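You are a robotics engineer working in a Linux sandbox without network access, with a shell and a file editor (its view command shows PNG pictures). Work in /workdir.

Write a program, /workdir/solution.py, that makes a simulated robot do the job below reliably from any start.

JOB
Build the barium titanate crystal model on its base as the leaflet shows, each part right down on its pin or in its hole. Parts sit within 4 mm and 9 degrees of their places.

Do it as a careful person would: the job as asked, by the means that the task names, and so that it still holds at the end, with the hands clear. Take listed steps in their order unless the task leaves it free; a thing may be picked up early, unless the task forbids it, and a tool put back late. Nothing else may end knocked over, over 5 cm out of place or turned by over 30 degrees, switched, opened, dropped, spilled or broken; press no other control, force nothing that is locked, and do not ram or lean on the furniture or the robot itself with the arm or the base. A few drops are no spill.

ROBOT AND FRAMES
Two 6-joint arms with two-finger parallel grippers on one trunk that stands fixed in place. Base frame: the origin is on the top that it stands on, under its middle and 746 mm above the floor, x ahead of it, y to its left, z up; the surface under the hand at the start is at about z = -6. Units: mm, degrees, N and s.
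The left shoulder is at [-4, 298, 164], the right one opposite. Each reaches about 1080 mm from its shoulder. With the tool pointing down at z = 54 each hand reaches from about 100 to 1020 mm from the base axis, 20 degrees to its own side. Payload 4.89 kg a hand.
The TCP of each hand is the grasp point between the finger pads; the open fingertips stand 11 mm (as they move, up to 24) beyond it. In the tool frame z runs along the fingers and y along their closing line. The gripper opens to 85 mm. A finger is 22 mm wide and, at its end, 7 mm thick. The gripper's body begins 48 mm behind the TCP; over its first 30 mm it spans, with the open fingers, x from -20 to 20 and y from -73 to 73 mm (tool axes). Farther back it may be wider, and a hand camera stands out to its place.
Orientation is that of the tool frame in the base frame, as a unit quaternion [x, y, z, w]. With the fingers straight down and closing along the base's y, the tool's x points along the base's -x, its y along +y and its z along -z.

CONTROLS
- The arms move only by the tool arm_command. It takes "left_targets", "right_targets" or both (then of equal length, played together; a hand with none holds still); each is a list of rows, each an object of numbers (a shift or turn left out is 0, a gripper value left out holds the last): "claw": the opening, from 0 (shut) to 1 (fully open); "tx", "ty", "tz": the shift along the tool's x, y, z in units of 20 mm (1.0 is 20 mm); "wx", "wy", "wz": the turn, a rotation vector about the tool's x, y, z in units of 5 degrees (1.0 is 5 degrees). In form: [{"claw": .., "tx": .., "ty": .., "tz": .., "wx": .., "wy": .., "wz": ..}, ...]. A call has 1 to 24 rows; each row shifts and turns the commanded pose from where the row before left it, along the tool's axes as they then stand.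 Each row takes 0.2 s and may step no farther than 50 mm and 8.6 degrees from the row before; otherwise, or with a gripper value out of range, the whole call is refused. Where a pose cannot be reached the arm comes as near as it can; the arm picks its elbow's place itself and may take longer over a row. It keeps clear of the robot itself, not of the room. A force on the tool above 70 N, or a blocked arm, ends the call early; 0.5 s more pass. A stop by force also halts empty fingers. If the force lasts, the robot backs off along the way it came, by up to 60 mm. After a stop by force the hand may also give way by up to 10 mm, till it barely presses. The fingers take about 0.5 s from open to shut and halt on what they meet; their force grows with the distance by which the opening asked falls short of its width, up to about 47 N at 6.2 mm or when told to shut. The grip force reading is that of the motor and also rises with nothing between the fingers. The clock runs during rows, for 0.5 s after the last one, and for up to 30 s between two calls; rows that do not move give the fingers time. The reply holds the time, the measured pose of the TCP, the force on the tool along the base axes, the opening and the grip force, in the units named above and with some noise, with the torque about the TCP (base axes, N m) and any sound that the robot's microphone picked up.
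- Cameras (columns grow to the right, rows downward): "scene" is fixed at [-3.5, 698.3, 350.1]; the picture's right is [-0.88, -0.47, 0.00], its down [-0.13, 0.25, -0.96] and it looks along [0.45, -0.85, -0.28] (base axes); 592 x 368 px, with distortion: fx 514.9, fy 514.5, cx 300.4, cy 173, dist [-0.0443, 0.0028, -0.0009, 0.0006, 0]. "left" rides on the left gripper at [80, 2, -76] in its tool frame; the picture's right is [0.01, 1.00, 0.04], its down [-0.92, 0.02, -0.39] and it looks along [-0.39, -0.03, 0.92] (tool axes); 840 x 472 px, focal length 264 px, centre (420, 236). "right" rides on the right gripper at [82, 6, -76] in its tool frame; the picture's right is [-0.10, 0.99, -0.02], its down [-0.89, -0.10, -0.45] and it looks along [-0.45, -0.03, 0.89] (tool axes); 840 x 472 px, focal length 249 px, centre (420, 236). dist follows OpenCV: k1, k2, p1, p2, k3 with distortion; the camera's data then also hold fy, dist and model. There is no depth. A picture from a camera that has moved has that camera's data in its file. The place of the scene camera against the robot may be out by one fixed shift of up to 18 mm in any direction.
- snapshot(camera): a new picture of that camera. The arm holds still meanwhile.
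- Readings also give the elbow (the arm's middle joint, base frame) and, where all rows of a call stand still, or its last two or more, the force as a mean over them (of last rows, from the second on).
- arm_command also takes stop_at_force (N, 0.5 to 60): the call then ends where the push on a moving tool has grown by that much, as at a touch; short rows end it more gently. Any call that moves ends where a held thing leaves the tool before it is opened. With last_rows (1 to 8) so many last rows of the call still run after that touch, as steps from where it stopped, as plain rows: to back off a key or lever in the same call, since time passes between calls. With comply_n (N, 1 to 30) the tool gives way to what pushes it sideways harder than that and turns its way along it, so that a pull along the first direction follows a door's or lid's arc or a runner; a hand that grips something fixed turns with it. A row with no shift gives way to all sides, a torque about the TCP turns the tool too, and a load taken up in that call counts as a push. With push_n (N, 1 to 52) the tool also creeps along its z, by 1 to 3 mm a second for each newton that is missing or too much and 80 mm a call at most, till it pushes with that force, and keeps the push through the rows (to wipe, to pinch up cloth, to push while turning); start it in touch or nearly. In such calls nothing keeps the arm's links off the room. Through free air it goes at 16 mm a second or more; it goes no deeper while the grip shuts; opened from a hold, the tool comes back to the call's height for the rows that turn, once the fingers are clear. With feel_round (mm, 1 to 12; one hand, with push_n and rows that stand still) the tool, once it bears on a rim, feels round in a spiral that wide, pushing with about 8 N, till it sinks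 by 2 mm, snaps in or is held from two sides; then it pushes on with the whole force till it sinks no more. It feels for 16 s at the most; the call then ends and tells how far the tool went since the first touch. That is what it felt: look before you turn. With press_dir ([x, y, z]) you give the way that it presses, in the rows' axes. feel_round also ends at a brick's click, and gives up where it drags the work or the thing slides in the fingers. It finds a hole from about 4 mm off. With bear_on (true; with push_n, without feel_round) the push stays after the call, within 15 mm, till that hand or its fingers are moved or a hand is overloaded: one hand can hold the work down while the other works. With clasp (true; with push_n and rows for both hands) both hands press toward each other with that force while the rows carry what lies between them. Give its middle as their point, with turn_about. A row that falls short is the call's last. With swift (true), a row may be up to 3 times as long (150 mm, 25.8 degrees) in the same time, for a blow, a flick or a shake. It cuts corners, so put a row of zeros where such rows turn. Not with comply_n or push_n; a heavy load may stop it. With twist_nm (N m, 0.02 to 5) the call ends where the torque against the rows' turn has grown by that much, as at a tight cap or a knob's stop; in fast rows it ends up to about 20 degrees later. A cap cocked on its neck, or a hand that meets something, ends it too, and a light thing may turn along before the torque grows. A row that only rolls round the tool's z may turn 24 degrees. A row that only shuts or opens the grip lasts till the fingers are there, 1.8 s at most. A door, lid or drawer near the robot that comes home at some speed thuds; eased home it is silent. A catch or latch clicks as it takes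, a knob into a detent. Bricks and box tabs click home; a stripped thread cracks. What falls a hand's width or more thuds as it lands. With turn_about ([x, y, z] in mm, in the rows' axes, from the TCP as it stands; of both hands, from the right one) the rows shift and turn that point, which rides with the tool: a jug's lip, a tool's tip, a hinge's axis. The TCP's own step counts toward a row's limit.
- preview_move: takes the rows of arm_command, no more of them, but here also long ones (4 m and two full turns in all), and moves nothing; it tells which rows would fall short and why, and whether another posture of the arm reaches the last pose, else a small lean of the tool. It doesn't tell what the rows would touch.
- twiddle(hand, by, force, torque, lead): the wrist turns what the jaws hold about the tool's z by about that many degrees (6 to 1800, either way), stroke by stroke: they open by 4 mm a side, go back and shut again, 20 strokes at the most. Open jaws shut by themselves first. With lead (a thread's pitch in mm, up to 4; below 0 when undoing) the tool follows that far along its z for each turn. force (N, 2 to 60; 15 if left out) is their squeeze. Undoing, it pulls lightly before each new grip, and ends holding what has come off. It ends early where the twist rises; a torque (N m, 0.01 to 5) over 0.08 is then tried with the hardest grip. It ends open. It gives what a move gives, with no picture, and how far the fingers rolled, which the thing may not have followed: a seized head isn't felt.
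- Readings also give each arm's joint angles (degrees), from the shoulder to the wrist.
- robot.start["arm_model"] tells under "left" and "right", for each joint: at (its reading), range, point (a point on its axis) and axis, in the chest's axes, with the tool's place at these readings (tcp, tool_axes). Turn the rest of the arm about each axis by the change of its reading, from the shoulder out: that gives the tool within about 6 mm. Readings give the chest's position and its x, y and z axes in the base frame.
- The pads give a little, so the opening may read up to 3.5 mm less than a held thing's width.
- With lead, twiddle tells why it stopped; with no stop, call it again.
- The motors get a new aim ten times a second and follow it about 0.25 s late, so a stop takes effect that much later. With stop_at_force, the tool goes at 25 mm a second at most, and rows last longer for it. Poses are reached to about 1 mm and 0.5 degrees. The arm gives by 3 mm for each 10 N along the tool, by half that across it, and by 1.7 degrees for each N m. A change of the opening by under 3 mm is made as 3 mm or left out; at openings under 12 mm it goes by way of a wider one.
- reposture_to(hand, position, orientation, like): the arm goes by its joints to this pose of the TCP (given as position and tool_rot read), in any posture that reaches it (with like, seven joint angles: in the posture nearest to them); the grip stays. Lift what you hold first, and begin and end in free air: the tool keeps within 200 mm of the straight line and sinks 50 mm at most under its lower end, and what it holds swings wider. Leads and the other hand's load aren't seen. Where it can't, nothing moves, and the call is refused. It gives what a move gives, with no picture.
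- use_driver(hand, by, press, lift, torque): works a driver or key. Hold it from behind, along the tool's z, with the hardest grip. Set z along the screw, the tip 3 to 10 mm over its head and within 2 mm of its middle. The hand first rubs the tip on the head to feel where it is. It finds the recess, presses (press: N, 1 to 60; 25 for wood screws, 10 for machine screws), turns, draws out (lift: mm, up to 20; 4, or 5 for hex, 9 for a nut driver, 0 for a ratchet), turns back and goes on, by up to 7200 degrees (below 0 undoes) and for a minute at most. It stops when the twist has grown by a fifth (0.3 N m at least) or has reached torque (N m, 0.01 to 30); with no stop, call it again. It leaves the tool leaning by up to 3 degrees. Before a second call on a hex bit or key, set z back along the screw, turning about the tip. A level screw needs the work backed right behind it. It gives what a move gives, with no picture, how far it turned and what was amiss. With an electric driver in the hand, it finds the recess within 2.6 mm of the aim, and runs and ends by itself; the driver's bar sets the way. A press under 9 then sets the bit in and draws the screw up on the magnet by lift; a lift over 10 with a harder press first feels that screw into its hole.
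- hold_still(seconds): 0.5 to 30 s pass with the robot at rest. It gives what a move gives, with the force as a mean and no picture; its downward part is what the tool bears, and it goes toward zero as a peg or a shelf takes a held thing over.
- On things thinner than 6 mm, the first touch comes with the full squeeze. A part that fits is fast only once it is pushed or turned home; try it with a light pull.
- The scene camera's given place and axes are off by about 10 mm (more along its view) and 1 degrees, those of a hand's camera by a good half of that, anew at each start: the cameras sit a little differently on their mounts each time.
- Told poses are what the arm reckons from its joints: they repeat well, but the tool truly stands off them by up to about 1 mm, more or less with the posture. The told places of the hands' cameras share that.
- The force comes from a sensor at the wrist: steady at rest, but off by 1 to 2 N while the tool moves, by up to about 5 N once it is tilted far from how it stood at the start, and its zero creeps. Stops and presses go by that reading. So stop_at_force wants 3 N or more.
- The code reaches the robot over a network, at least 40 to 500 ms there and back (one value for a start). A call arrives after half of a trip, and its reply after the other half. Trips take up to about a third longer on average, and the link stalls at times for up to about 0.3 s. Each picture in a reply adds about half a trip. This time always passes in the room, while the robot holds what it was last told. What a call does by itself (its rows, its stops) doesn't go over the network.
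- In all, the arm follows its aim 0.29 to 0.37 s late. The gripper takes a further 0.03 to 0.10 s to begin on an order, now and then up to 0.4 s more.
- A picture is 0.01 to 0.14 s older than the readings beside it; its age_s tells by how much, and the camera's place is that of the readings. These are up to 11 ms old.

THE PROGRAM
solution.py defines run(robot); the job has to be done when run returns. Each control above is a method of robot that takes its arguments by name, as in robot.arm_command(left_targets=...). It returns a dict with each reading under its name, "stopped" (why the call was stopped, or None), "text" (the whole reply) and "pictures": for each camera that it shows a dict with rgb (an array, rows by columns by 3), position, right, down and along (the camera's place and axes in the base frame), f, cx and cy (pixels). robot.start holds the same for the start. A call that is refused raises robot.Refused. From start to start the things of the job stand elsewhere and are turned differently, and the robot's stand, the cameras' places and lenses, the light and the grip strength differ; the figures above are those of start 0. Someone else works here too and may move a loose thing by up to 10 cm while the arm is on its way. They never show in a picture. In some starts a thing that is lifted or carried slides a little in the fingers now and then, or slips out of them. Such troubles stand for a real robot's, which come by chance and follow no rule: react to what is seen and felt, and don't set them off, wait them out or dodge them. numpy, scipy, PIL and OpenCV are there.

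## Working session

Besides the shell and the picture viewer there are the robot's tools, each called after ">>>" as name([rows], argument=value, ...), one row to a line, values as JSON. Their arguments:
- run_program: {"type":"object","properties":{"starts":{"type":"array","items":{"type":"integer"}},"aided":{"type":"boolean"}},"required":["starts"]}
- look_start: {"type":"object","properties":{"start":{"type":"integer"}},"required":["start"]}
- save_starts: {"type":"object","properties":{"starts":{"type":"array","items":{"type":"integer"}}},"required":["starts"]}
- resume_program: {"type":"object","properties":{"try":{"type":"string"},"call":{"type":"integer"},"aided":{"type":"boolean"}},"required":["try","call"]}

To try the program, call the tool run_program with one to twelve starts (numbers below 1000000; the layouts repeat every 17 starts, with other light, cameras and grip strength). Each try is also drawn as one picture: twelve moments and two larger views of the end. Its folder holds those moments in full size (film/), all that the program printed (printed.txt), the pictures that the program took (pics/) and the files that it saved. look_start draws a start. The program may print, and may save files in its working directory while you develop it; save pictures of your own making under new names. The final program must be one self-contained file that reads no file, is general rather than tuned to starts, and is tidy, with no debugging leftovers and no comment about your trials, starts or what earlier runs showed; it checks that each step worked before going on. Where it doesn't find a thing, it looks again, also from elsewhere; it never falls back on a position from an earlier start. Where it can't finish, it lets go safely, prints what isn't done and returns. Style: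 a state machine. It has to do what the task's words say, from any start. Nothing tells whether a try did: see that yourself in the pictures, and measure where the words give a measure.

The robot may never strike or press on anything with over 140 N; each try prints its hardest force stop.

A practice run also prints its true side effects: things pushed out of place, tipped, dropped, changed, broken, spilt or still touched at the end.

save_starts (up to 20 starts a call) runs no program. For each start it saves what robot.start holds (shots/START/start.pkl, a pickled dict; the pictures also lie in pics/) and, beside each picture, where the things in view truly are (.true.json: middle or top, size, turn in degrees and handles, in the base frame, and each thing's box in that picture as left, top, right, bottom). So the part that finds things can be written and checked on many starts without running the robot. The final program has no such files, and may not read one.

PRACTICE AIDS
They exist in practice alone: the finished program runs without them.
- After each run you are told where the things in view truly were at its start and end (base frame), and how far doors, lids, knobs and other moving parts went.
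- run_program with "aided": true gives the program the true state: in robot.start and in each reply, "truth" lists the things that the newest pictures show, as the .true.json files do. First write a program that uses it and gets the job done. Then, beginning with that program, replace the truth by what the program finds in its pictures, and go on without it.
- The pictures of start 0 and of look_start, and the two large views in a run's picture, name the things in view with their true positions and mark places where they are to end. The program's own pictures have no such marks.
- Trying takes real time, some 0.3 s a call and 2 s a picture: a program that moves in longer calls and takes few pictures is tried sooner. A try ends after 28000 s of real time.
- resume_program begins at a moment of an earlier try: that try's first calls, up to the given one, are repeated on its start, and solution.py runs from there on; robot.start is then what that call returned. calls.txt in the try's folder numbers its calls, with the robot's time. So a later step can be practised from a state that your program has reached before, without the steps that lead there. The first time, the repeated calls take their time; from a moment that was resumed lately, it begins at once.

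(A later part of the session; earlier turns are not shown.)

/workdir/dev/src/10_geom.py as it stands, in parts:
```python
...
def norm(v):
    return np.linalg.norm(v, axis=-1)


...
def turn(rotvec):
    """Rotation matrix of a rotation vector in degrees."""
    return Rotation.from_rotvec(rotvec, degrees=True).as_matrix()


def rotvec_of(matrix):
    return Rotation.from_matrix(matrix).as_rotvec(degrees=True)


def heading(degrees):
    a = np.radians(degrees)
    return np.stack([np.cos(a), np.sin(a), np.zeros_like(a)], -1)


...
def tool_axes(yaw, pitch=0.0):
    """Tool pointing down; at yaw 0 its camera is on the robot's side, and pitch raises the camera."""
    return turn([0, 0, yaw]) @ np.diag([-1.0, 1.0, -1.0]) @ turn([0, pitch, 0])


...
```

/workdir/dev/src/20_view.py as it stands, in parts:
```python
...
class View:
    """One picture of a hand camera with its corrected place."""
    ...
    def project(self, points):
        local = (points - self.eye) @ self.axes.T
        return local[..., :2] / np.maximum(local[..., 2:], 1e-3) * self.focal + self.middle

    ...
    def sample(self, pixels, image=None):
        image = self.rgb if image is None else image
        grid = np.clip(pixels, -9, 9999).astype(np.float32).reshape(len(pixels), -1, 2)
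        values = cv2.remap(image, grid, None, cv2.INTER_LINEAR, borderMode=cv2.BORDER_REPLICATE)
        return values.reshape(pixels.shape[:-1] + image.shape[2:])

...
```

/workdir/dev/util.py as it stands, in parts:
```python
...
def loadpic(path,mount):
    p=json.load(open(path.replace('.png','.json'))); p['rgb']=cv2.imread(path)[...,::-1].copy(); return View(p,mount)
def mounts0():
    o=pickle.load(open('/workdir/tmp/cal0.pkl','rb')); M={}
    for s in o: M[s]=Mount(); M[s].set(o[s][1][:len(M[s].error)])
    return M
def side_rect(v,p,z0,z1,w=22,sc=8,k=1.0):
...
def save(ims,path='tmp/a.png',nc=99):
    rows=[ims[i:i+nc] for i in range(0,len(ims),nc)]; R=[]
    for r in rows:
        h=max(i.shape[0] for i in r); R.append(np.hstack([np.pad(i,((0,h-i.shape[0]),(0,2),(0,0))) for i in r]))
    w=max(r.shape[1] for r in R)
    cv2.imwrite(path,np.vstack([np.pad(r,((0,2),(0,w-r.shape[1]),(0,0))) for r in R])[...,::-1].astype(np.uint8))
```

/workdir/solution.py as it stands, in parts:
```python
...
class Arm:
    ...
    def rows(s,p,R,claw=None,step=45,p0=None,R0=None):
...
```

View /workdir/tmp/a.png

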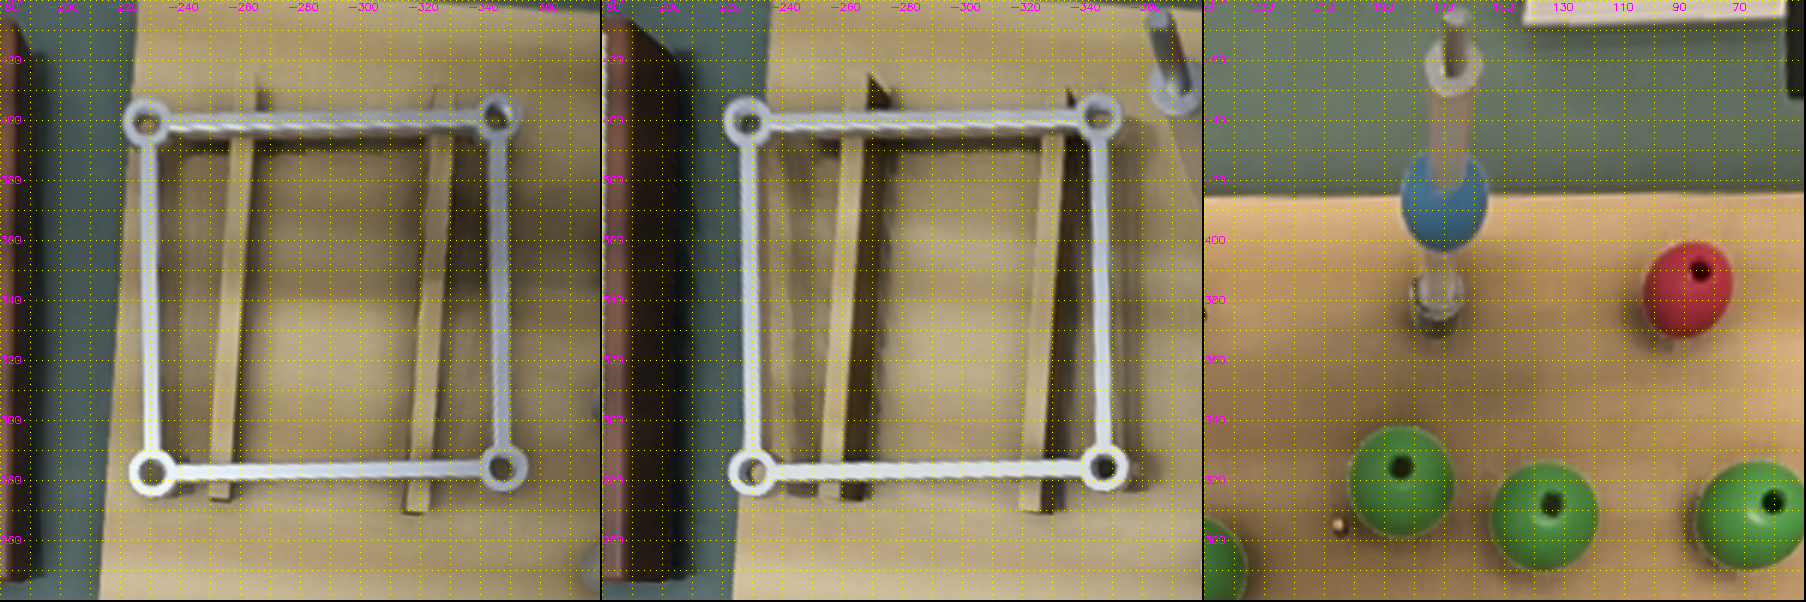

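```bash
cd /workdir && cat > dev/hand0.py <<'EOF'
import pickle
np.set_printoptions(precision=2,suppress=True,linewidth=170)
OUT=open('out.txt','w')
def say(*a): print(*a,file=OUT,flush=True)
LOG=[]
class H:
    def __init__(s,robot,side):
        s.robot=robot; s.side=side; s.read(robot.start); s.ap,s.aR=s.p.copy(),s.R.copy()
    def read(s,rep):
        s.rep=rep; s.p=np.array(rep[s.side+'_position']); s.R=Rotation.from_quat(rep[s.side+'_tool_rot']).as_matrix()
        s.F=np.array(rep[s.side+'_wrist_force']); s.w=rep[s.side+'_grip_width']
    def cmd(s,rows,**k):
        rep=s.robot.arm_command(**{s.side+'_targets':rows},**k); s.read(rep)
        extra={a:b for a,b in rep.items() if not a.startswith(('left_','right_','chest','text','pictures','truth','left joints','right joints')) and b is not None}
        say(s.side,'aim',s.ap,'err',s.p-s.ap,rotvec_of(s.R@s.aR.T),'F',s.F,'w',s.w,rep[s.side+'_grip_force'],extra)
        return rep
    def go(s,p,R=None,w=None,step=40,still=0,**k):
        R=s.aR if R is None else R; p=np.array(p,float); rv=rotvec_of(s.aR.T@R)
        n=int(max(1,np.ceil(norm(p-s.ap)/step),np.ceil(norm(rv)/8))); rows=[]
        for i in range(n):
            t=(s.aR@turn(rv*i/n)).T@(p-s.ap)/n/20
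            d=dict(zip(('tx','ty','tz','wx','wy','wz'),map(float,np.r_[t,rv/n/5])))
            if w is not None: d['claw']=w/85
            rows.append(d)
        rows+=[{}]*still
        s.ap,s.aR=p,R
        for i in range(0,len(rows),24):
            rep=s.cmd(rows[i:i+24],**k)
            if rep['stopped']: s.ap=s.p.copy(); break
        return rep
    def grip(s,w): return s.cmd([{'claw':w/85},{}])
    def snap(s,tag,o=None):
        p=s.robot.snapshot(camera=s.side)['pictures'][s.side]
        LOG.append(dict(side=s.side,tag=tag,p=s.p,R=s.R,w=s.w,pic=p,op=None if o is None else (o.p,o.R,o.w)))
        say('snap',len(LOG)-1,tag)
EOF
cat dev/src/10_geom.py dev/hand0.py > solution.py; cat >> solution.py <<'EOF'
def run(robot):
    L=H(robot,'left'); R=H(robot,'right'); k=.975; zp=14.6
    c=np.array([344.4,-84.9,zp]); ex,ey=heading(-.53),heading(89.47)
    def site(i,j): return c+58.5*(i*ex+j*ey)
    D=tool_axes(0)
    def watch(O,t,dist=170,up=50):
        sg=1 if O is L else -1
        Ro=turn([-45*sg,0,0])@D
        O.go(np.array(t)+[-10,sg*dist,up]-Ro@[80,0,-76],Ro,w=0)
    def job(A,O,tag,g,wo,tgt,show,off=(0,0,0),yaw=0):
        # g: grasp TCP, tgt: seated TCP
        say('==',tag)
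        g=np.array(g,float); tgt=np.array(tgt)+off
        A.go([g[0],g[1],220],tool_axes(yaw),w=wo); A.go(g+[0,0,50]); A.go(g,step=15,still=1)
        if show: A.snap(tag+' open')
        A.grip(0)
        if show: A.snap(tag+' shut')
        A.go(g+[0,0,20],step=5); A.go([g[0],g[1],250]); A.go([tgt[0],tgt[1],250],D)
        if show:
            watch(O,A.ap-[0,0,show],150,20); O.snap(tag+' show',A); A.snap(tag+' held')
            watch(O,c+[0,0,100],200,120)
        A.go(tgt+[0,0,30],still=1); A.snap(tag+' hover'); O.snap(tag+' hover',A)
        A.go(tgt+[0,0,-4],step=2,stop_at_force=5)
        say('   seated?',A.p-tgt); A.cmd([{},{},{}])
        if show: A.snap(tag+' down')
        A.grip(wo); A.go(A.ap+[0,0,50],step=15); A.snap(tag+' after'); A.go([tgt[0],tgt[1],250])
    L.go([560,-16,330]); L.go([344,-85,250],D); R.go([364,-425,300])
    watch(R,[330,-85,300],230,20); R.snap('grip side',L)
    L.go([344,-85,250],tool_axes(-90)); watch(R,[344,-85,290],190,0)
    for w in (85,50,35,10,0): L.grip(w); R.snap('grip front',L)
    L.go([344,-85,250],D)
    watch(R,c+[0,0,100],200,120)
    job(L,R,'red',[375,281,17+14],50,site(0,0)+[0,0,17*k+14],12)
    job(L,R,'green',[307,69,20+12],55,site(1,1)+[0,0,17*k+12],12)
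    job(L,R,'green1',[237,69,20+12],55,site(1,-1)+[0,0,17*k+12],0,(1,0,0))
    job(L,R,'green2',[236,137,20+12],55,site(-1,1)+[0,0,17*k+12],0,(0,1.5,0))
    job(L,R,'green3',[289,253,20+12],55,site(-1,-1)+[0,0,17*k+12],0,(2,0,0))
    job(L,R,'blue',[381.5,171.7,5+95],35,site(0,0)+[0,0,(30.5-12)*k+95],40)
    watch(L,c+[0,0,100],200,120); R.go([330,-300,250],D)
    job(R,L,'stalk',[412,-475,76.5+10],50,site(1,0)+[0,0,77*k+10],40)
    job(R,L,'rod',[426,-401,5+95],30,site(1,1)+[0,0,(34-12)*k+95],40)
    say('== frame')
    R.go([341.5,-228.7,200],tool_axes(-.7),w=25); R.go([341.5,-228.7,34],step=25); R.snap('frame open'); R.grip(0); R.snap('frame shut')
    R.go([341.5,-228.7,60],step=5); R.go([341.5,-228.7,250]); R.go([344,-85,250]); R.snap('frame held')
    watch(L,[344,-85,235],140,25); L.snap('frame show',R); watch(L,[300,-85,235],130,0); L.snap('frame show',R)
    R.go([341.5,-228.7,250]); R.go([341.5,-228.7,50]); R.go([341.5,-228.7,30],step=2,stop_at_force=4); R.grip(25); R.go([341.5,-300,250])
    L.go([344,60,250],D,w=85); L.go([260,-60,250],tool_axes(0,-40)); L.go([260,-60,90]); L.snap('model');L.go([260,-120,70]); L.snap('model'); L.go([260,-120,170]); L.snap('model')
    pickle.dump(LOG,open('log.pkl','wb'))
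EOF
```

```text
(no output)
```

>>> run_program(starts=[0], aided=true)

```text
start 0: the program ran to its end; ended at 358 s after 210 calls; force stops 0; side effects: none; picture: runs/005_start0/film.png
truly, at the start (base frame, mm): crystal model base middle [344.0, -85.0, 12.0], turned -90.0 degrees; green ball middle [235.0, 273.0, 20.0], turned -36.0 degrees; green ball middle [289.0, 253.0, 20.0], turned -168.0 degrees; corner rod middle [245.0, -411.0, 59.0], turned -99.0 degrees; green ball middle [217.0, 212.0, 20.0], turned 51.0 degrees; green ball middle [318.0, 184.0, 20.0], turned 60.0 degrees; corner rod middle [299.0, -413.0, 59.0], turned -134.0 degrees; green ball middle [306.0, 138.0, 20.0], turned -27.0 degrees; corner rod middle [350.0, -392.0, 59.0], turned 59.0 degrees; green ball middle [307.0, 69.0, 20.0], turned -97.0 degrees; corner rod middle [426.0, -401.0, 60.0], turned -94.0 degrees; stalked red ball middle [242.0, -466.0, 47.0], turned 173.0 degrees; stalked red ball middle [291.0, -452.0, 47.0], turned -66.0 degrees; stalked red ball middle [337.0, -452.0, 47.0], turned -102.0 degrees; stalked red ball middle [412.0, -475.0, 47.0], turned 101.0 degrees; drilled red ball middle [375.0, 281.0, 17.0], turned 122.0 degrees
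truly, at the end (base frame, mm): crystal model base middle [344.0, -82.0, 12.0], turned -91.0 degrees; green ball middle [238.0, 274.0, 20.0], turned -35.0 degrees; green ball middle [317.0, -196.0, 11.0], turned 117.0 degrees; corner rod middle [245.0, -413.0, 59.0], turned -99.0 degrees; green ball middle [221.0, 212.0, 20.0], turned 52.0 degrees; green ball middle [323.0, 192.0, 20.0], turned 61.0 degrees; corner rod middle [299.0, -414.0, 59.0], turned -134.0 degrees; green ball middle [305.0, -14.0, 31.0], turned -69.0 degrees; green ball middle [311.0, 139.0, 20.0], turned -27.0 degrees; corner rod middle [350.0, -393.0, 59.0], turned 59.0 degrees; green ball middle [479.0, -158.0, 10.0], turned -100.0 degrees; green ball middle [479.0, -42.0, 10.0], turned -106.0 degrees; corner rod middle [467.0, -81.0, 0.0], turned -157.0 degrees; stalked red ball middle [242.0, -468.0, 47.0], turned 173.0 degrees; stalked red ball middle [291.0, -454.0, 47.0], turned -66.0 degrees; stalked red ball middle [337.0, -454.0, 47.0], turned -102.0 degrees
```

```bash
cd /workdir; d=$(ls -d runs/* | tail -1); echo $d; grep -E -B1 -A2 "seated" $d/out.txt | cut -c1-330 | grep -v "^snap"; grep -E "stopped|sound|heard" $d/out.txt | wc -l; grep snap $d/out.txt | cut -c6- | tr '\n' ';'
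```

```text
runs/005_start0
left aim [344.4  -84.9   41.17] err [-0.6  -0.6   8.73] [ 0.11 -0.11 -0.11] F [0.6 0.2 1.8] w 28.8 46.2 {'stopped': "stopped in row 16 (left hand): the force on the tool changed by as much as was asked; the commanded pose now lies on the row's line, as far along as the tool got", 't': 61.0, 'stopped in row 16 (left hand)': "the 
   seated? [-0.6  -0.6   4.73]
left aim [343.8 -85.5  49.9] err [0.  0.1 0. ] [ 0.11 -0.11 -0.11] F [0.1 0.3 1.1] w 28.8 46.6 {'t': 62.7}
--
left aim [403.44 -26.94  39.17] err [-0.64 -0.76 18.43] [ 0.11 -0.23 -0.11] F [0.4 0.  1.3] w 34.0 46.9 {'stopped': "stopped in row 11 (left hand): the force on the tool changed by as much as was asked; the commanded pose now lies on the row's line, as far along as the tool got", 't': 98.6, 'stopped in row 11 (left hand)': "the 
   seated? [-0.64 -0.76 14.43]
left aim [402.8 -27.7  57.6] err [0. 0. 0.] [ 0.11 -0.23 -0.11] F [0.3 0.3 1.1] w 34.0 46.8 {'t': 100.3}
--
left aim [ 403.36 -143.94   39.17] err [ 0.84  0.24 18.53] [ 0.   -0.23 -0.11] F [-0.1  0.1  1.2] w 32.8 46.0 {'stopped': "stopped in row 11 (left hand): the force on the tool changed by as much as was asked; the commanded pose now lies on the row's line, as far along as the tool got", 't': 129.2, 'stopped in row 11 (left hand)'
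   seated? [ 0.84  0.24 14.53]
left aim [ 404.2 -143.7   57.7] err [-0.1  0.   0. ] [ 0.   -0.23 -0.11] F [-0.3  0.3  0.9] w 32.8 46.6 {'t': 130.9}
left aim [ 404.2 -143.7   57.7] err [-0.1  0.  -0.1] [ 0.   -0.23 -0.11] F [-0.4  0.2  0.6] w 55.5 0.0 {'t': 132.7}
--
left aim [286.44 -24.36  39.17] err [ 0.06 -0.14 18.23] [ 0.   -0.23 -0.11] F [0.1 0.  1. ] w 34.5 46.3 {'stopped': "stopped in row 11 (left hand): the force on the tool changed by as much as was asked; the commanded pose now lies on the row's line, as far along as the tool got", 't': 159.4, 'stopped in row 11 (left hand)': "the
   seated? [ 0.06 -0.14 14.23]
left aim [286.5 -24.5  57.4] err [-0.1  0.   0. ] [ 0.   -0.23 -0.11] F [-0.1  0.1  0.7] w 34.5 46.2 {'t': 161.2}
left aim [286.5 -24.5  57.4] err [-0.1  0.   0. ] [ 0.   -0.23 -0.11] F [-0.1  0.2  0.6] w 54.8 0.1 {'t': 162.9}
--
left aim [ 287.36 -142.86   39.17] err [-0.26 -0.54 18.33] [ 0.   -0.23 -0.11] F [ 0.4 -0.1  1.2] w 34.0 46.3 {'stopped': "stopped in row 11 (left hand): the force on the tool changed by as much as was asked; the commanded pose now lies on the row's line, as far along as the tool got", 't': 190.6, 'stopped in row 11 (left hand)'
   seated? [-0.26 -0.54 14.33]
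left aim [ 287.1 -143.4   57.5] err [-0.1  0.   0. ] [ 0.   -0.23 -0.11] F [0.5 0.2 0.8] w 34.0 46.8 {'t': 192.4}
left aim [ 287.1 -143.4   57.5] err [-0.1  0.   0. ] [ 0.   -0.23 -0.11] F [0.3 0.1 0.7] w 54.8 0.1 {'t': 194.2}
--
left aim [344.4  -84.9  123.64] err [ 0.7   0.   14.46] [ 0.   -0.23 -0.11] F [-0.7  0.2  1.7] w 12.0 46.7 {'stopped': "stopped in row 13 (left hand): the force on the tool changed by as much as was asked; the commanded pose now lies on the row's line, as far along as the tool got", 't': 226.8, 'stopped in row 13 (left hand)': "
   seated? [ 0.7   0.   10.46]
left aim [345.1 -84.9 138.1] err [0. 0. 0.] [ 0.   -0.23 -0.11] F [-0.8  0.4  1.4] w 12.0 46.4 {'t': 228.6}
--
right aim [402.9  -85.44  95.67] err [0.1  0.84 3.62] [ 0.    0.   -0.11] F [0.2 0.2 1.2] w 28.8 46.6 {'stopped': "stopped in row 18 (right hand): the force on the tool changed by as much as was asked; the commanded pose now lies on the row's line, as far along as the tool got", 't': 269.3, 'stopped in row 18 (right hand)': "the
   seated? [ 0.1   0.84 -0.38]
right aim [403.  -84.6  99.3] err [0. 0. 0.] [ 0.    0.   -0.11] F [ 0.3 -0.2  0.4] w 28.8 47.1 {'t': 271.1}
--
right aim [403.44 -26.94 127.05] err [-0.64  0.24 -0.35] [ 0.    0.   -0.11] F [-0.4 -0.2  1.1] w 12.5 47.3 {'t': 307.0}
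   seated? [-0.64  0.24 -4.35]
right aim [403.44 -26.94 127.05] err [-0.64  0.24 -0.25] [ 0.    0.   -0.11] F [-0.4  0.1  0.9] w 12.5 47.1 {'t': 308.7}
8
0 grip side;1 grip front;2 grip front;3 grip front;4 grip front;5 grip front;6 red open;7 red shut;8 red show;9 red held;10 red hover;11 red hover;12 red down;13 red after;14 green open;15 green shut;16 green show;17 green held;18 green hover;19 green hover;20 green down;21 green after;22 green1 hover;23 green1 hover;24 green1 after;25 green2 hover;26 green2 hover;27 green2 after;28 green3 hover;29 green3 hover;30 green3 after;31 blue open;32 blue shut;33 blue show;34 blue held;35 blue hover;36 blue hover;37 blue down;38 blue after;39 stalk open;40 stalk shut;41 stalk show;42 stalk held;43 stalk hover;44 stalk hover;45 stalk down;46 stalk after;47 rod open;48 rod shut;49 rod show;50 rod held;51 rod hover;52 rod hover;53 rod down;54 rod after;55 frame open;56 frame shut;57 frame held;58 frame show;59 frame show;60 model;61 model;62 model;
```

```bash
cd /workdir && cat > dev/t3.py <<'EOF'
exec(open('dev/util.py').read())
M=mounts0(); L=pickle.load(open('runs/005_start0/log.pkl','rb'))
c=np.array([344.4,-84.9,14.6]); ex,ey=heading(-.53),heading(89.47)
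ims=[]
for i in (7,10,12,13,15,18,20,21):
    l=L[i]; v=View(l['pic'],M[l['side']]); im=cv2.resize(l['pic']['rgb'],None,fx=2,fy=2,interpolation=cv2.INTER_CUBIC)
    for a in (-1,0,1):
        for b in (-1,0,1):
            for z in (0,14):
                u=(v.project(c+58.5*(a*ex+b*ey)+z*UP)+.5)*2-.5; cv2.circle(im,tuple(int(round(x)) for x in u),1,(255,0,255),-1)
    im=im[340:800,620:1060].copy(); cv2.putText(im,f"{i} {l['tag']}",(5,15),0,.5,(255,255,0),1); ims.append(im)
save(ims,nc=4)
EOF
python3 dev/t3.py; sed -n '/== red/,/== green1/p' runs/005_start0/out.txt | grep ^left | cut -c1-140
```

```text
left aim [375. 281. 220.] err [-1.  -0.5 -0.3] [-0.34 -0.11 -0.23] F [0.  0.  0.9] w 50.5 0.0 {'t': 34.1}
left aim [375. 281.  81.] err [-0.6 -0.2 -0.2] [ 0.    0.11 -0.23] F [-0.1 -0.1  0.6] w 50.5 0.0 {'t': 36.1}
left aim [375. 281.  31.] err [-0.1 -1.1  2.7] [-0.57 -0.23 -0.46] F [-3.6 -2.  11.2] w 51.2 3.1 {'t': 38.3}
left aim [375. 281.  31.] err [ 0.6 -0.8  6.2] [-0.34 -0.57 -0.11] F [-1.1  0.1 18.4] w 28.8 46.6 {'t': 40.7}
left aim [375. 281.  51.] err [-0.5 -0.5 -0.1] [ 0.11 -0.11 -0.11] F [0.2 0.  0.2] w 28.8 46.4 {'t': 43.3}
left aim [375. 281. 250.] err [-1.  -1.2 -0.4] [ 0.11 -0.11 -0.11] F [0.2 0.4 0.5] w 28.8 46.5 {'t': 45.5}
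left aim [344.4 -84.9 250. ] err [-1.3 -1.2  0. ] [ 0.11 -0.11 -0.11] F [0.1 0.3 0.3] w 28.8 46.3 {'t': 48.6}
left aim [344.4  -84.9   75.17] err [-0.7  -0.9  -0.08] [ 0.11 -0.23 -0.11] F [0.3 0.  1.6] w 28.8 46.3 {'t': 55.5}
left aim [344.4  -84.9   41.17] err [-0.6  -0.6   8.73] [ 0.11 -0.11 -0.11] F [0.6 0.2 1.8] w 28.8 46.2 {'stopped': "stopped in row 16 (left
left aim [343.8 -85.5  49.9] err [0.  0.1 0. ] [ 0.11 -0.11 -0.11] F [0.1 0.3 1.1] w 28.8 46.6 {'t': 62.7}
left aim [343.8 -85.5  49.9] err [0. 0. 0.] [ 0.11 -0.11 -0.11] F [0.2 0.  0.8] w 50.5 0.0 {'t': 65.2}
left aim [343.8 -85.5  99.9] err [ 0.  -0.1  0. ] [ 0.11 -0.23 -0.11] F [-0.1  0.6  0.4] w 50.5 0.1 {'t': 67.2}
left aim [344.4 -84.9 250. ] err [-0.6 -0.6 -0.4] [ 0.11 -0.23 -0.11] F [0.3 0.4 0.2] w 50.5 0.1 {'t': 69.8}
left aim [307.  69. 220.] err [-0.8 -0.5 -0.3] [ 0.   -0.11 -0.11] F [0.7 0.  1. ] w 55.5 0.0 {'t': 72.0}
left aim [307.  69.  82.] err [ 0.1 -0.1  0.8] [ 0.11 -0.11 -0.11] F [0.6 0.5 1.1] w 55.2 0.1 {'t': 74.1}
left aim [307.  69.  32.] err [-0.3  0.1 -0.2] [ 0.11 -0.11 -0.11] F [ 0.4 -0.2  1.3] w 55.2 0.0 {'t': 76.3}
left aim [307.  69.  32.] err [-0.3 -0.2  0.4] [ 0.11 -0.23 -0.11] F [ 0.1 -0.3  1.4] w 34.0 46.5 {'t': 79.4}
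left aim [307.  69.  52.] err [-0.2 -0.1  0.4] [ 0.11 -0.23 -0.11] F [ 0.1 -0.4  0.6] w 34.0 46.4 {'t': 82.1}
left aim [307.  69. 250.] err [-0.5 -0.1  0.2] [ 0.11 -0.23 -0.11] F [ 0.3 -0.5  0.2] w 34.0 46.7 {'t': 84.2}
left aim [403.44 -26.94 250.  ] err [-0.54 -0.56 -0.3 ] [ 0.11 -0.11 -0.11] F [-0.1  0.4  0.6] w 34.0 46.7 {'t': 86.3}
left aim [403.44 -26.94  73.17] err [-0.94 -0.16 -0.38] [ 0.11 -0.23 -0.11] F [-0.2 -0.7  0.8] w 34.0 46.2 {'t': 93.9}
left aim [403.44 -26.94  39.17] err [-0.64 -0.76 18.43] [ 0.11 -0.23 -0.11] F [0.4 0.  1.3] w 34.0 46.9 {'stopped': "stopped in row 11 (left
left aim [402.8 -27.7  57.6] err [0. 0. 0.] [ 0.11 -0.23 -0.11] F [0.3 0.3 1.1] w 34.0 46.8 {'t': 100.3}
left aim [402.8 -27.7  57.6] err [ 0.   0.  -0.1] [ 0.11 -0.23 -0.11] F [0.4 0.2 1. ] w 54.8 0.0 {'t': 102.9}
left aim [402.8 -27.7 107.6] err [ 0.   0.4 -0.3] [ 0.11 -0.23 -0.11] F [-0.2 -0.4 -0.1] w 54.8 0.1 {'t': 104.8}
left aim [403.44 -26.94 250.  ] err [ 0.26  0.14 -0.1 ] [ 0.   -0.23 -0.11] F [0.1 0.  0.6] w 54.8 0.1 {'t': 107.5}
```

View /workdir/tmp/a.png

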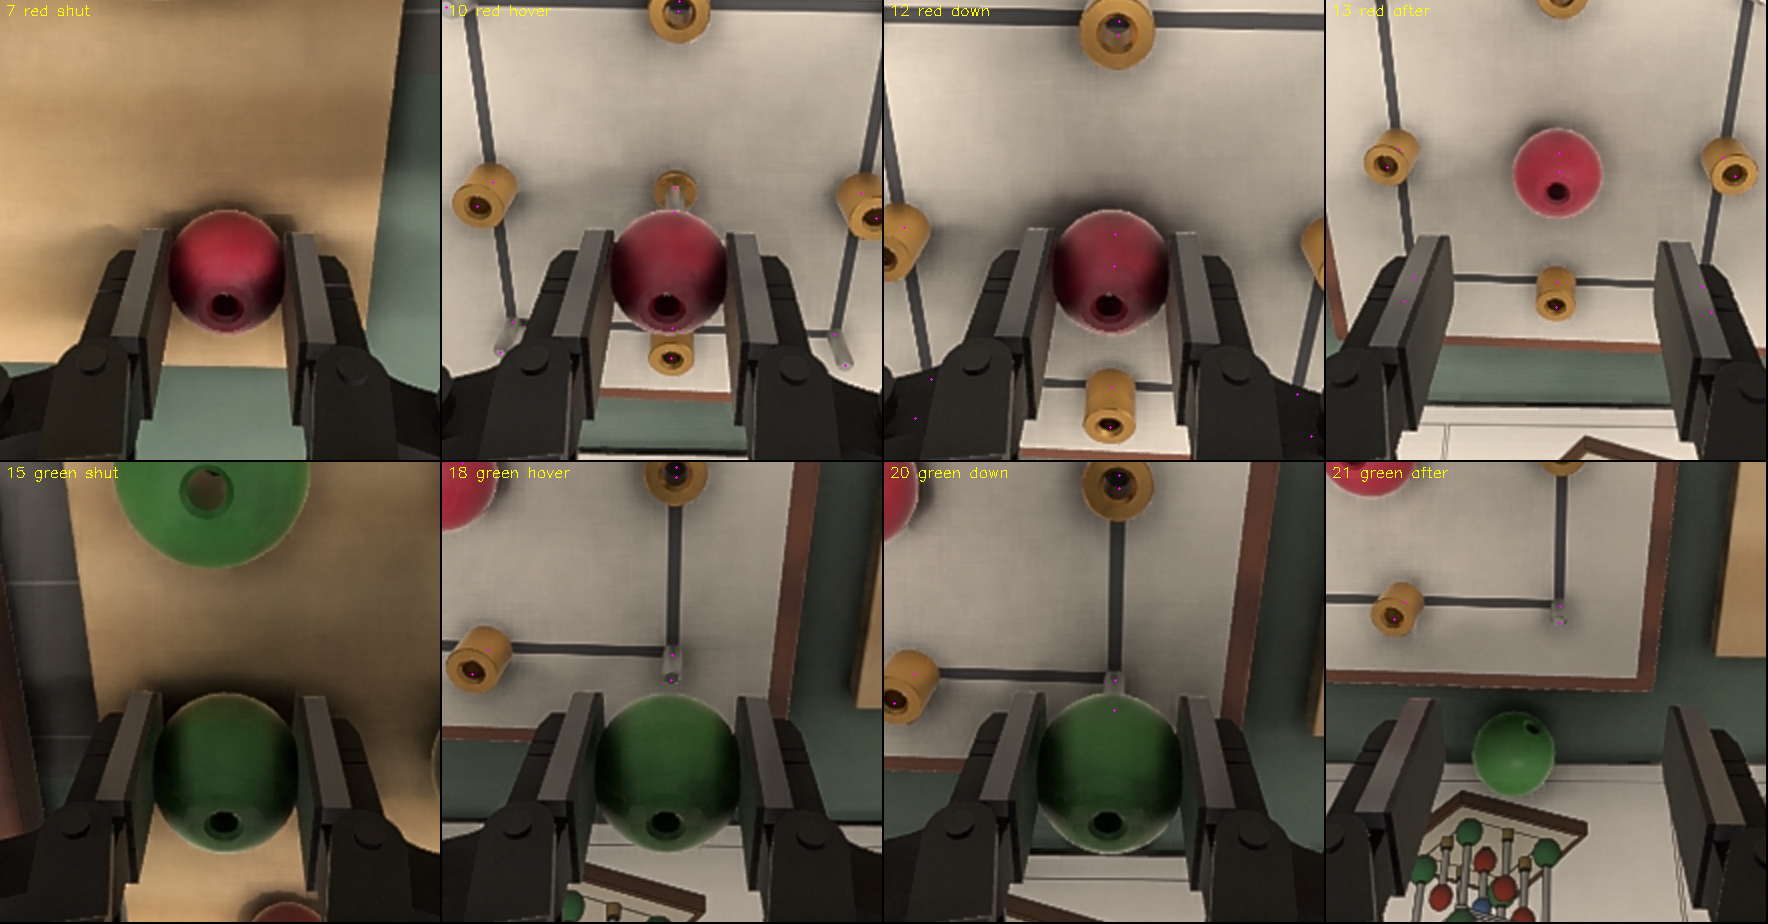

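```bash
cd /workdir && cat > dev/t3.py <<'EOF'
exec(open('dev/util.py').read())
M=mounts0(); L=pickle.load(open('runs/005_start0/log.pkl','rb'))
ims=[]
for i,z0,z1 in ((8,-50,20),(16,-50,20),(33,-105,20),(41,-105,20),(49,-105,20)):
    l=L[i]; v=View(l['pic'],M[l['side']]); p=l['op'][0]; print(v.eye-p)
    ims.append(side_rect(v,p,z0,z1,w=25 if i<20 else 20,sc=8,k=.975))
a=np.vstack(ims[:2]); save([a]+ims[2:])
ims=[]
for i in (0,1,2,3,4):
    l=L[i]; v=View(l['pic'],M[l['side']]); p=l['op'][0]; print(v.eye-p,l['op'][2])
    sc=2.5; w0,w1=(-130,60) if i==0 else (-85,45)
    us=np.arange(w0,w1,1/sc); zs=np.arange(200,-30,-1/sc); P=p+us[None,:,None]*np.array([1,0,0])+zs[:,None,None]*UP
    im=(255*(v.sample(v.project(P))/255)**.6).astype(np.uint8)
    for z in range(-20,200,20): y=int((200-z)*sc); im[y,::5]=(255,255,0); cv2.putText(im,str(z),(0,y),0,.4,(255,0,255),1)
    for u in range(-120,60,20):
        if w0<u<w1: x=int((u-w0)*sc); im[::5,x]=(255,255,0); cv2.putText(im,str(u),(x-10,10),0,.4,(255,0,255),1)
    ims.append(im)
save(ims,'tmp/b.png')
EOF
python3 dev/t3.py
```

```text
[ -17.09 -145.46   10.71]
[ -18.49 -145.76   11.41]
[ -18.79 -146.06  -17.09]
[-13.1  157.73 -14.73]
[-13.1  157.93 -14.53]
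[ -32.5  -225.73   73.43] 85.2
[ -18.39 -186.06   42.81] 85.2
[ -18.39 -186.06   42.91] 50.5
[ -18.29 -186.06   43.01] 35.2
[ -18.29 -186.06   42.51] 10.5
```

View /workdir/tmp/a.png

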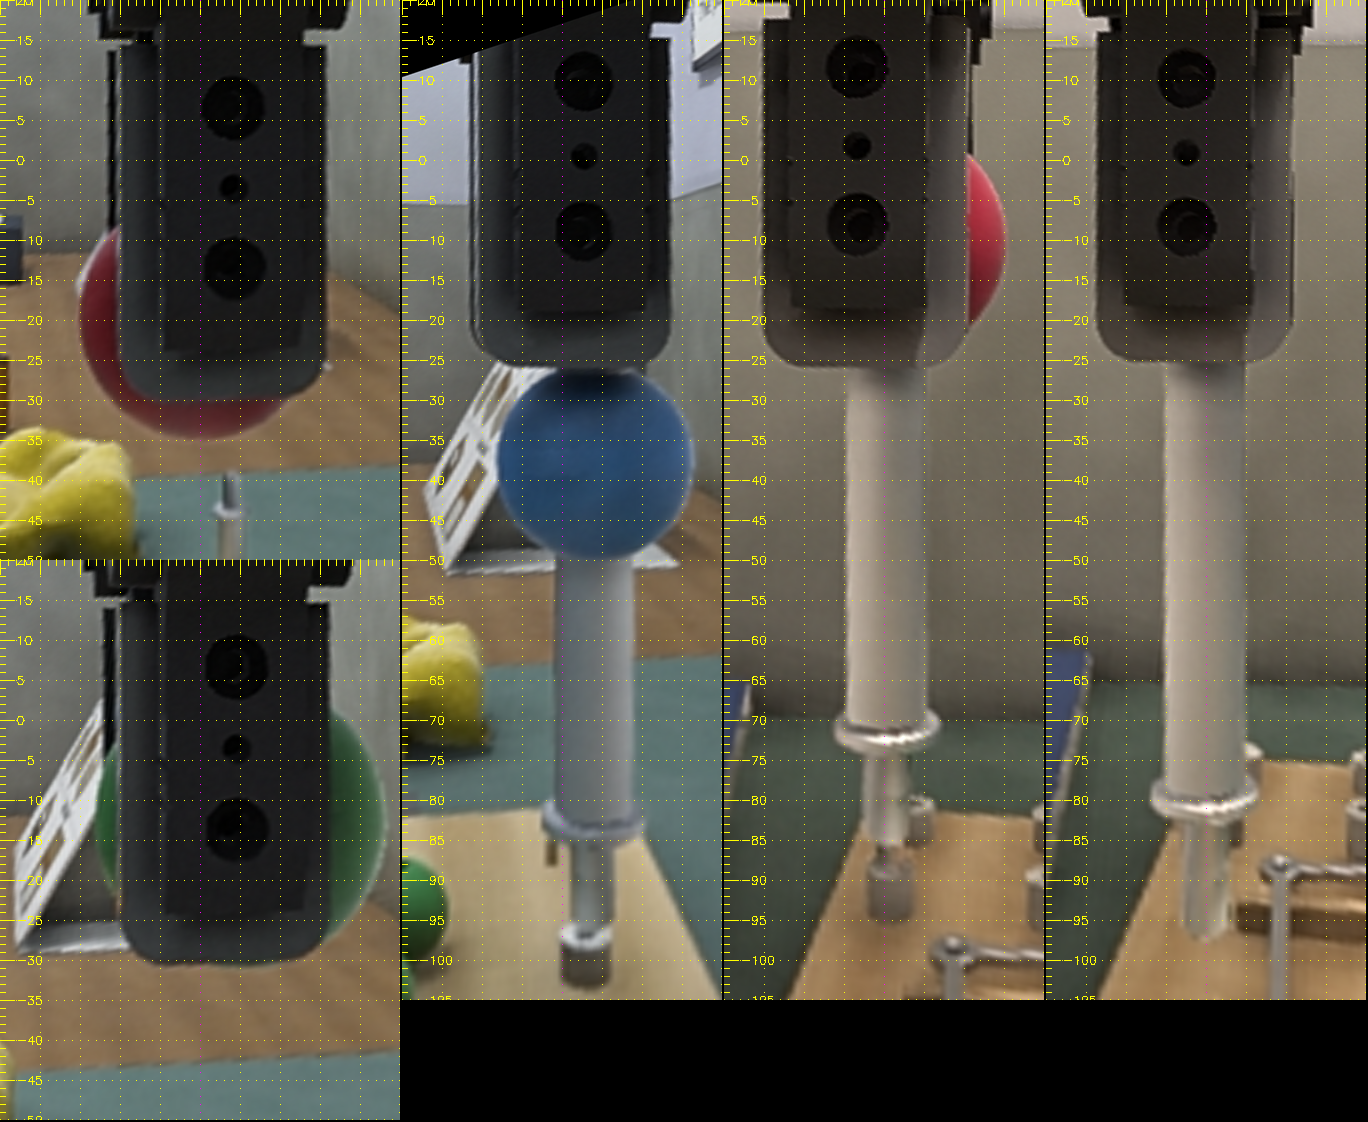

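View /workdir/tmp/b.png

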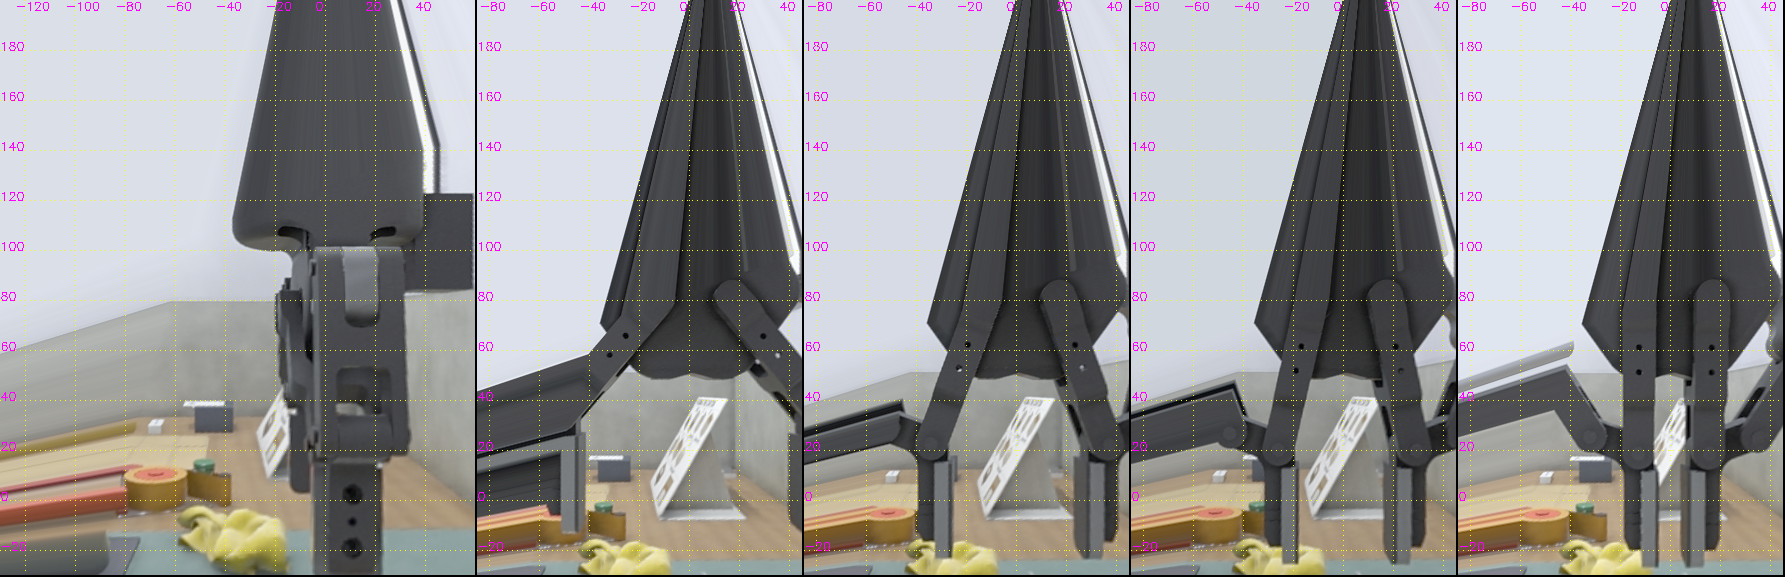

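```bash
cd /workdir && cat > dev/t3.py <<'EOF'
exec(open('dev/util.py').read())
M=mounts0(); L=pickle.load(open('runs/005_start0/log.pkl','rb'))
c=np.array([344.4,-84.9,14.6]); ex,ey=heading(-.53),heading(89.47)
P='runs/002_start0/pics/'
v=loadpic(P+'044_right.png',M['right']); print(v.eye)
ims=[side_rect(v,[299,-413,3.6],-3,118,w=12,sc=7,k=.975)]
v=loadpic(P+'035_left.png',M['left']); print(v.eye)
ims.append(side_rect(v,[381.5,171.7,5.4],-3,120,w=15,sc=7,k=.975))
v=loadpic(P+'026_left.png',M['left']); print(v.eye)
col=[side_rect(v,c+58.5*(-ex+ey),-4,22,w=12,sc=10,k=.975),side_rect(v,c,-4,22,w=12,sc=10,k=.975),side_rect(v,c-58.5*ex,-8,26,w=12,sc=10,k=.975)]
ims.append(np.vstack(col))
def crop(i,b,s):
    return cv2.resize(L[i]['pic']['rgb'][b[1]:b[3],b[0]:b[2]],None,fx=s,fy=s,interpolation=cv2.INTER_CUBIC)
ims.append(np.vstack([crop(57,(0,0,840,472),.9),crop(59,(0,0,840,472),.9)]))
ims.append(np.vstack([crop(48,(360,200,480,430),1.9),crop(40,(360,200,480,430),1.9)]))
ims.append(np.vstack([crop(51,(360,200,480,430),1.9),crop(43,(360,200,480,430),1.9)]))
save(ims)
EOF
python3 dev/t3.py; sed -n '/== frame/,$p' runs/005_start0/out.txt | grep ^right | cut -c1-140
```

```text
[ 334.58 -213.35  111.01]
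[207.63 182.83 141.45]
[188.78 -82.07 112.31]
right aim [ 341.5 -228.7  200. ] err [-0.9  0.6  0. ] [ 0.23 -0.46  0.13] F [ 0.3 -0.1  0.5] w 24.5 0.1 {'t': 317.8}
right aim [ 341.5 -228.7   34. ] err [-0.7  0.2  0.2] [0.   0.   0.13] F [ 0.5 -0.6  1.4] w 24.8 0.0 {'t': 320.4}
right aim [ 341.5 -228.7   34. ] err [-0.8  0.1  0.5] [-0.   -0.11  0.13] F [ 0.1 -0.8  0.9] w 5.5 44.5 {'t': 323.0}
right aim [ 341.5 -228.7   60. ] err [-0.5  0.7  0. ] [-0.   -0.11  0.13] F [ 0.3  0.1 -0.5] w 5.5 44.8 {'t': 326.0}
right aim [ 341.5 -228.7  250. ] err [-1.   0.3 -0.2] [-0.   -0.11  0.13] F [ 0.1 -0.2 -0.5] w 5.5 45.0 {'t': 328.2}
right aim [344. -85. 250.] err [-0.4  0.4  0.2] [-0.   -0.11  0.13] F [ 0.7 -1.1 -0.4] w 5.5 44.9 {'t': 330.1}
right aim [ 341.5 -228.7  250. ] err [-0.9  0.9 -0.4] [ 0.11 -0.12  0.13] F [ 0.2  0.1 -0.3] w 5.5 44.6 {'t': 337.2}
right aim [ 341.5 -228.7   50. ] err [-0.9 -0.2  0.2] [-0.   -0.11  0.13] F [ 0.6 -0.3  0.9] w 5.5 45.2 {'t': 339.4}
right aim [ 341.5 -228.7   30. ] err [-0.2  0.   4.1] [-0.   -0.11  0.13] F [ 0.6 -0.1  0.2] w 5.5 44.6 {'stopped': "stopped in row 10 (righ
right aim [ 341.3 -228.7   34.1] err [0. 0. 0.] [-0.   -0.11  0.13] F [0.6 0.  0.6] w 24.8 0.0 {'t': 344.2}
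right aim [ 341.5 -300.   250. ] err [-0.3 -0.4  0.1] [ 0.11 -0.23  0.24] F [0.  0.2 0.4] w 24.8 0.1 {'t': 346.5}
```

View /workdir/tmp/a.png

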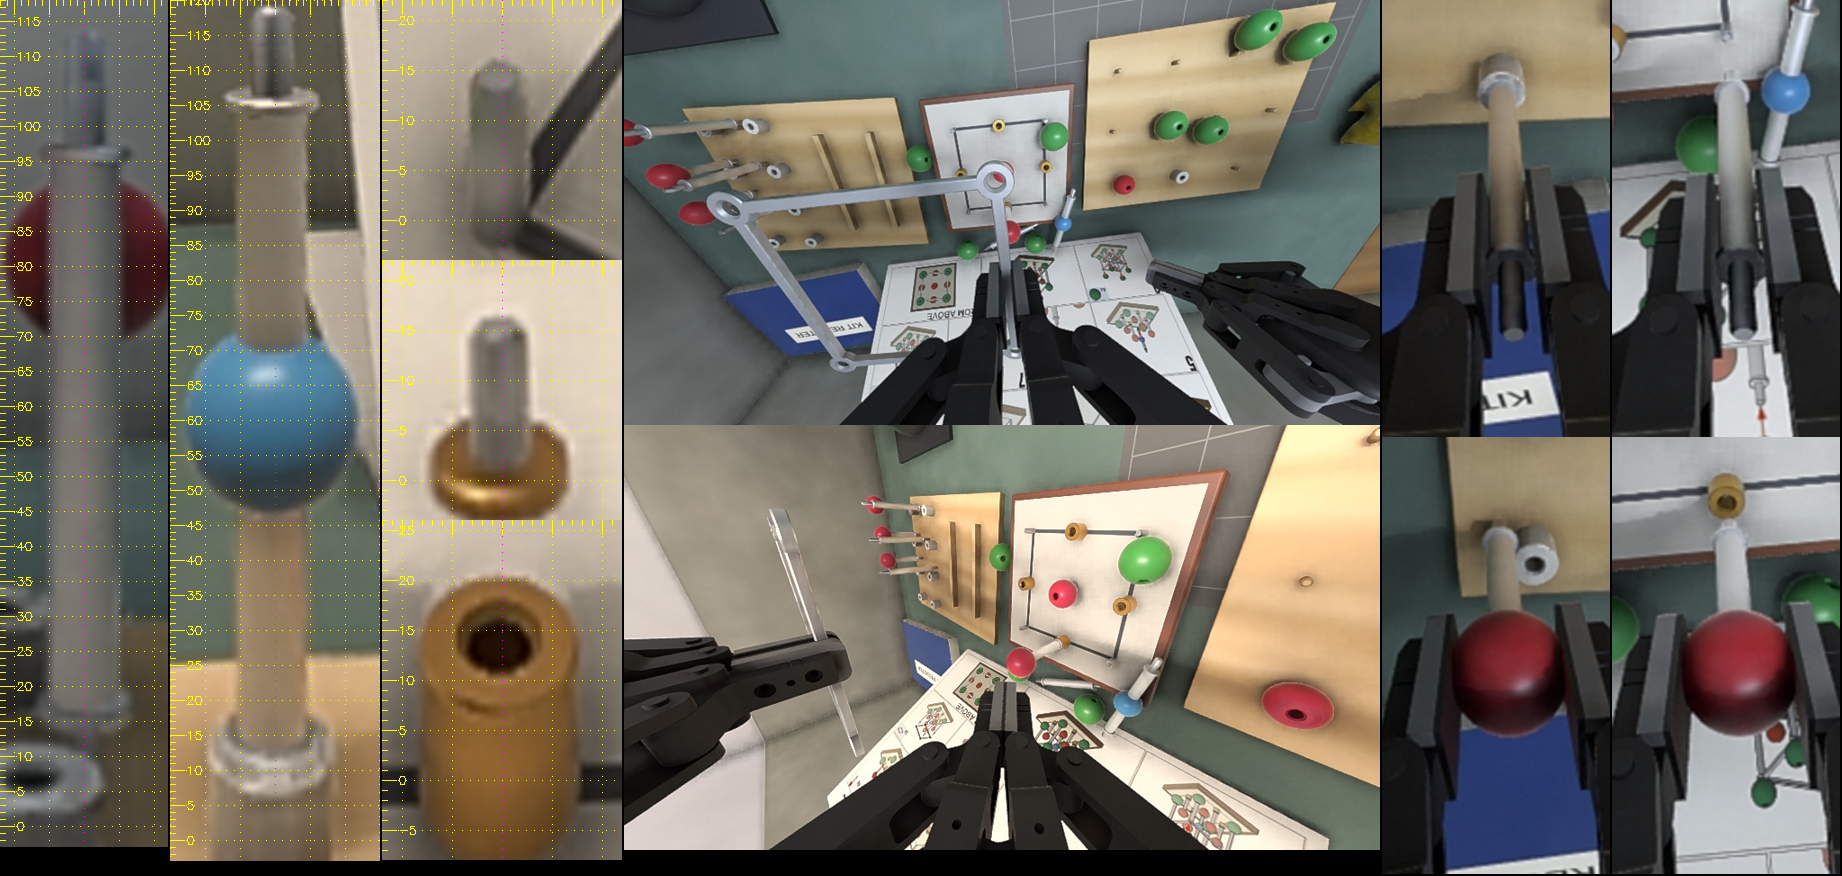

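```bash
cd /workdir
cat dev/src/10_geom.py dev/hand0.py > solution.py; cat >> solution.py <<'EOF'
import time
def run(robot):
    t0=time.time()
    L=H(robot,'left'); R=H(robot,'right')
    b=[t for t in robot.start['truth'] if 'base' in t['name']][0]
    c=np.array(b['centre'])+[0,0,3]
    D=tool_axes(0)
    def both(pl,Rl,pr,Rr):
        rows={}
        n=int(max(max(np.ceil(norm(np.array(p)-s.ap)/48),np.ceil(norm(rotvec_of(s.aR.T@Rm))/8)) for s,p,Rm in ((L,pl,Rl),(R,pr,Rr))))
        for s,p,Rm in ((L,pl,Rl),(R,pr,Rr)):
            p=np.array(p,float); rv=rotvec_of(s.aR.T@Rm)
            rows[s.side+'_targets']=[dict(zip(('tx','ty','tz','wx','wy','wz'),map(float,np.r_[(s.aR@turn(rv*i/n)).T@(p-s.ap)/n/20,rv/n/5]))) for i in range(n)]
            s.ap,s.aR=p,Rm
        rep=robot.arm_command(**rows); L.read(rep); R.read(rep); say('both',L.p-L.ap,R.p-R.ap,rep['stopped'])
    def snap(A,tag):
        rep=robot.snapshot(camera=A.side)
        LOG.append(dict(side=A.side,tag=tag,p=A.p,R=A.R,w=A.w,pic=rep['pictures'][A.side],truth=rep['truth'],hands={h.side:(h.p,h.R,h.w) for h in (L,R)},j=A.rep[A.side+'_joint angles']))
    both([*L.p[:2],345],D,[*R.p[:2],345],D)
    both([350,200,330],D,[350,-280,330],D)
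    snap(L,'home'); snap(R,'home')
    cam=np.array([80,0,-76.])
    for dx,dy,h,pitch in ((-100,0,310,-5),(20,60,320,12),(20,-130,320,12)):
        Rm=tool_axes(0,pitch)
        both(c+[dx-10,265+dy,h]-Rm@cam,Rm,c+[dx-10,-265-dy,h]-Rm@cam,Rm)
        snap(L,'tray'); snap(R,'tray')
    home={L:c+[0,300,260],R:c+[0,-300,260]}
    for A,sg in ((L,1),(R,-1)):
        for i,(yaw,pitch,roll,out) in enumerate(((-80,-15,0,30),(-30,25,0,40),(20,-25,0,10),(80,10,0,50))):
            Rm=tool_axes(sg*yaw,pitch); p=c+heading(sg*yaw)*out+[0,0,145]
            if i==0: both(*((p,Rm,home[R],D) if A is L else (home[L],D,p,Rm)))
            else: A.go(p,Rm)
            snap(A,'base')
    try: say(robot.preview_move(right_targets=[{'tx':40}]))
    except Exception as e: say(e)
    try: say(robot.preview_move(right_targets=[{'tx':1},{'wz':10}]))
    except Exception as e: say(e)
    pickle.dump(LOG,open('log.pkl','wb'))
    print(time.time()-t0)
EOF
```

```text
(no output)
```

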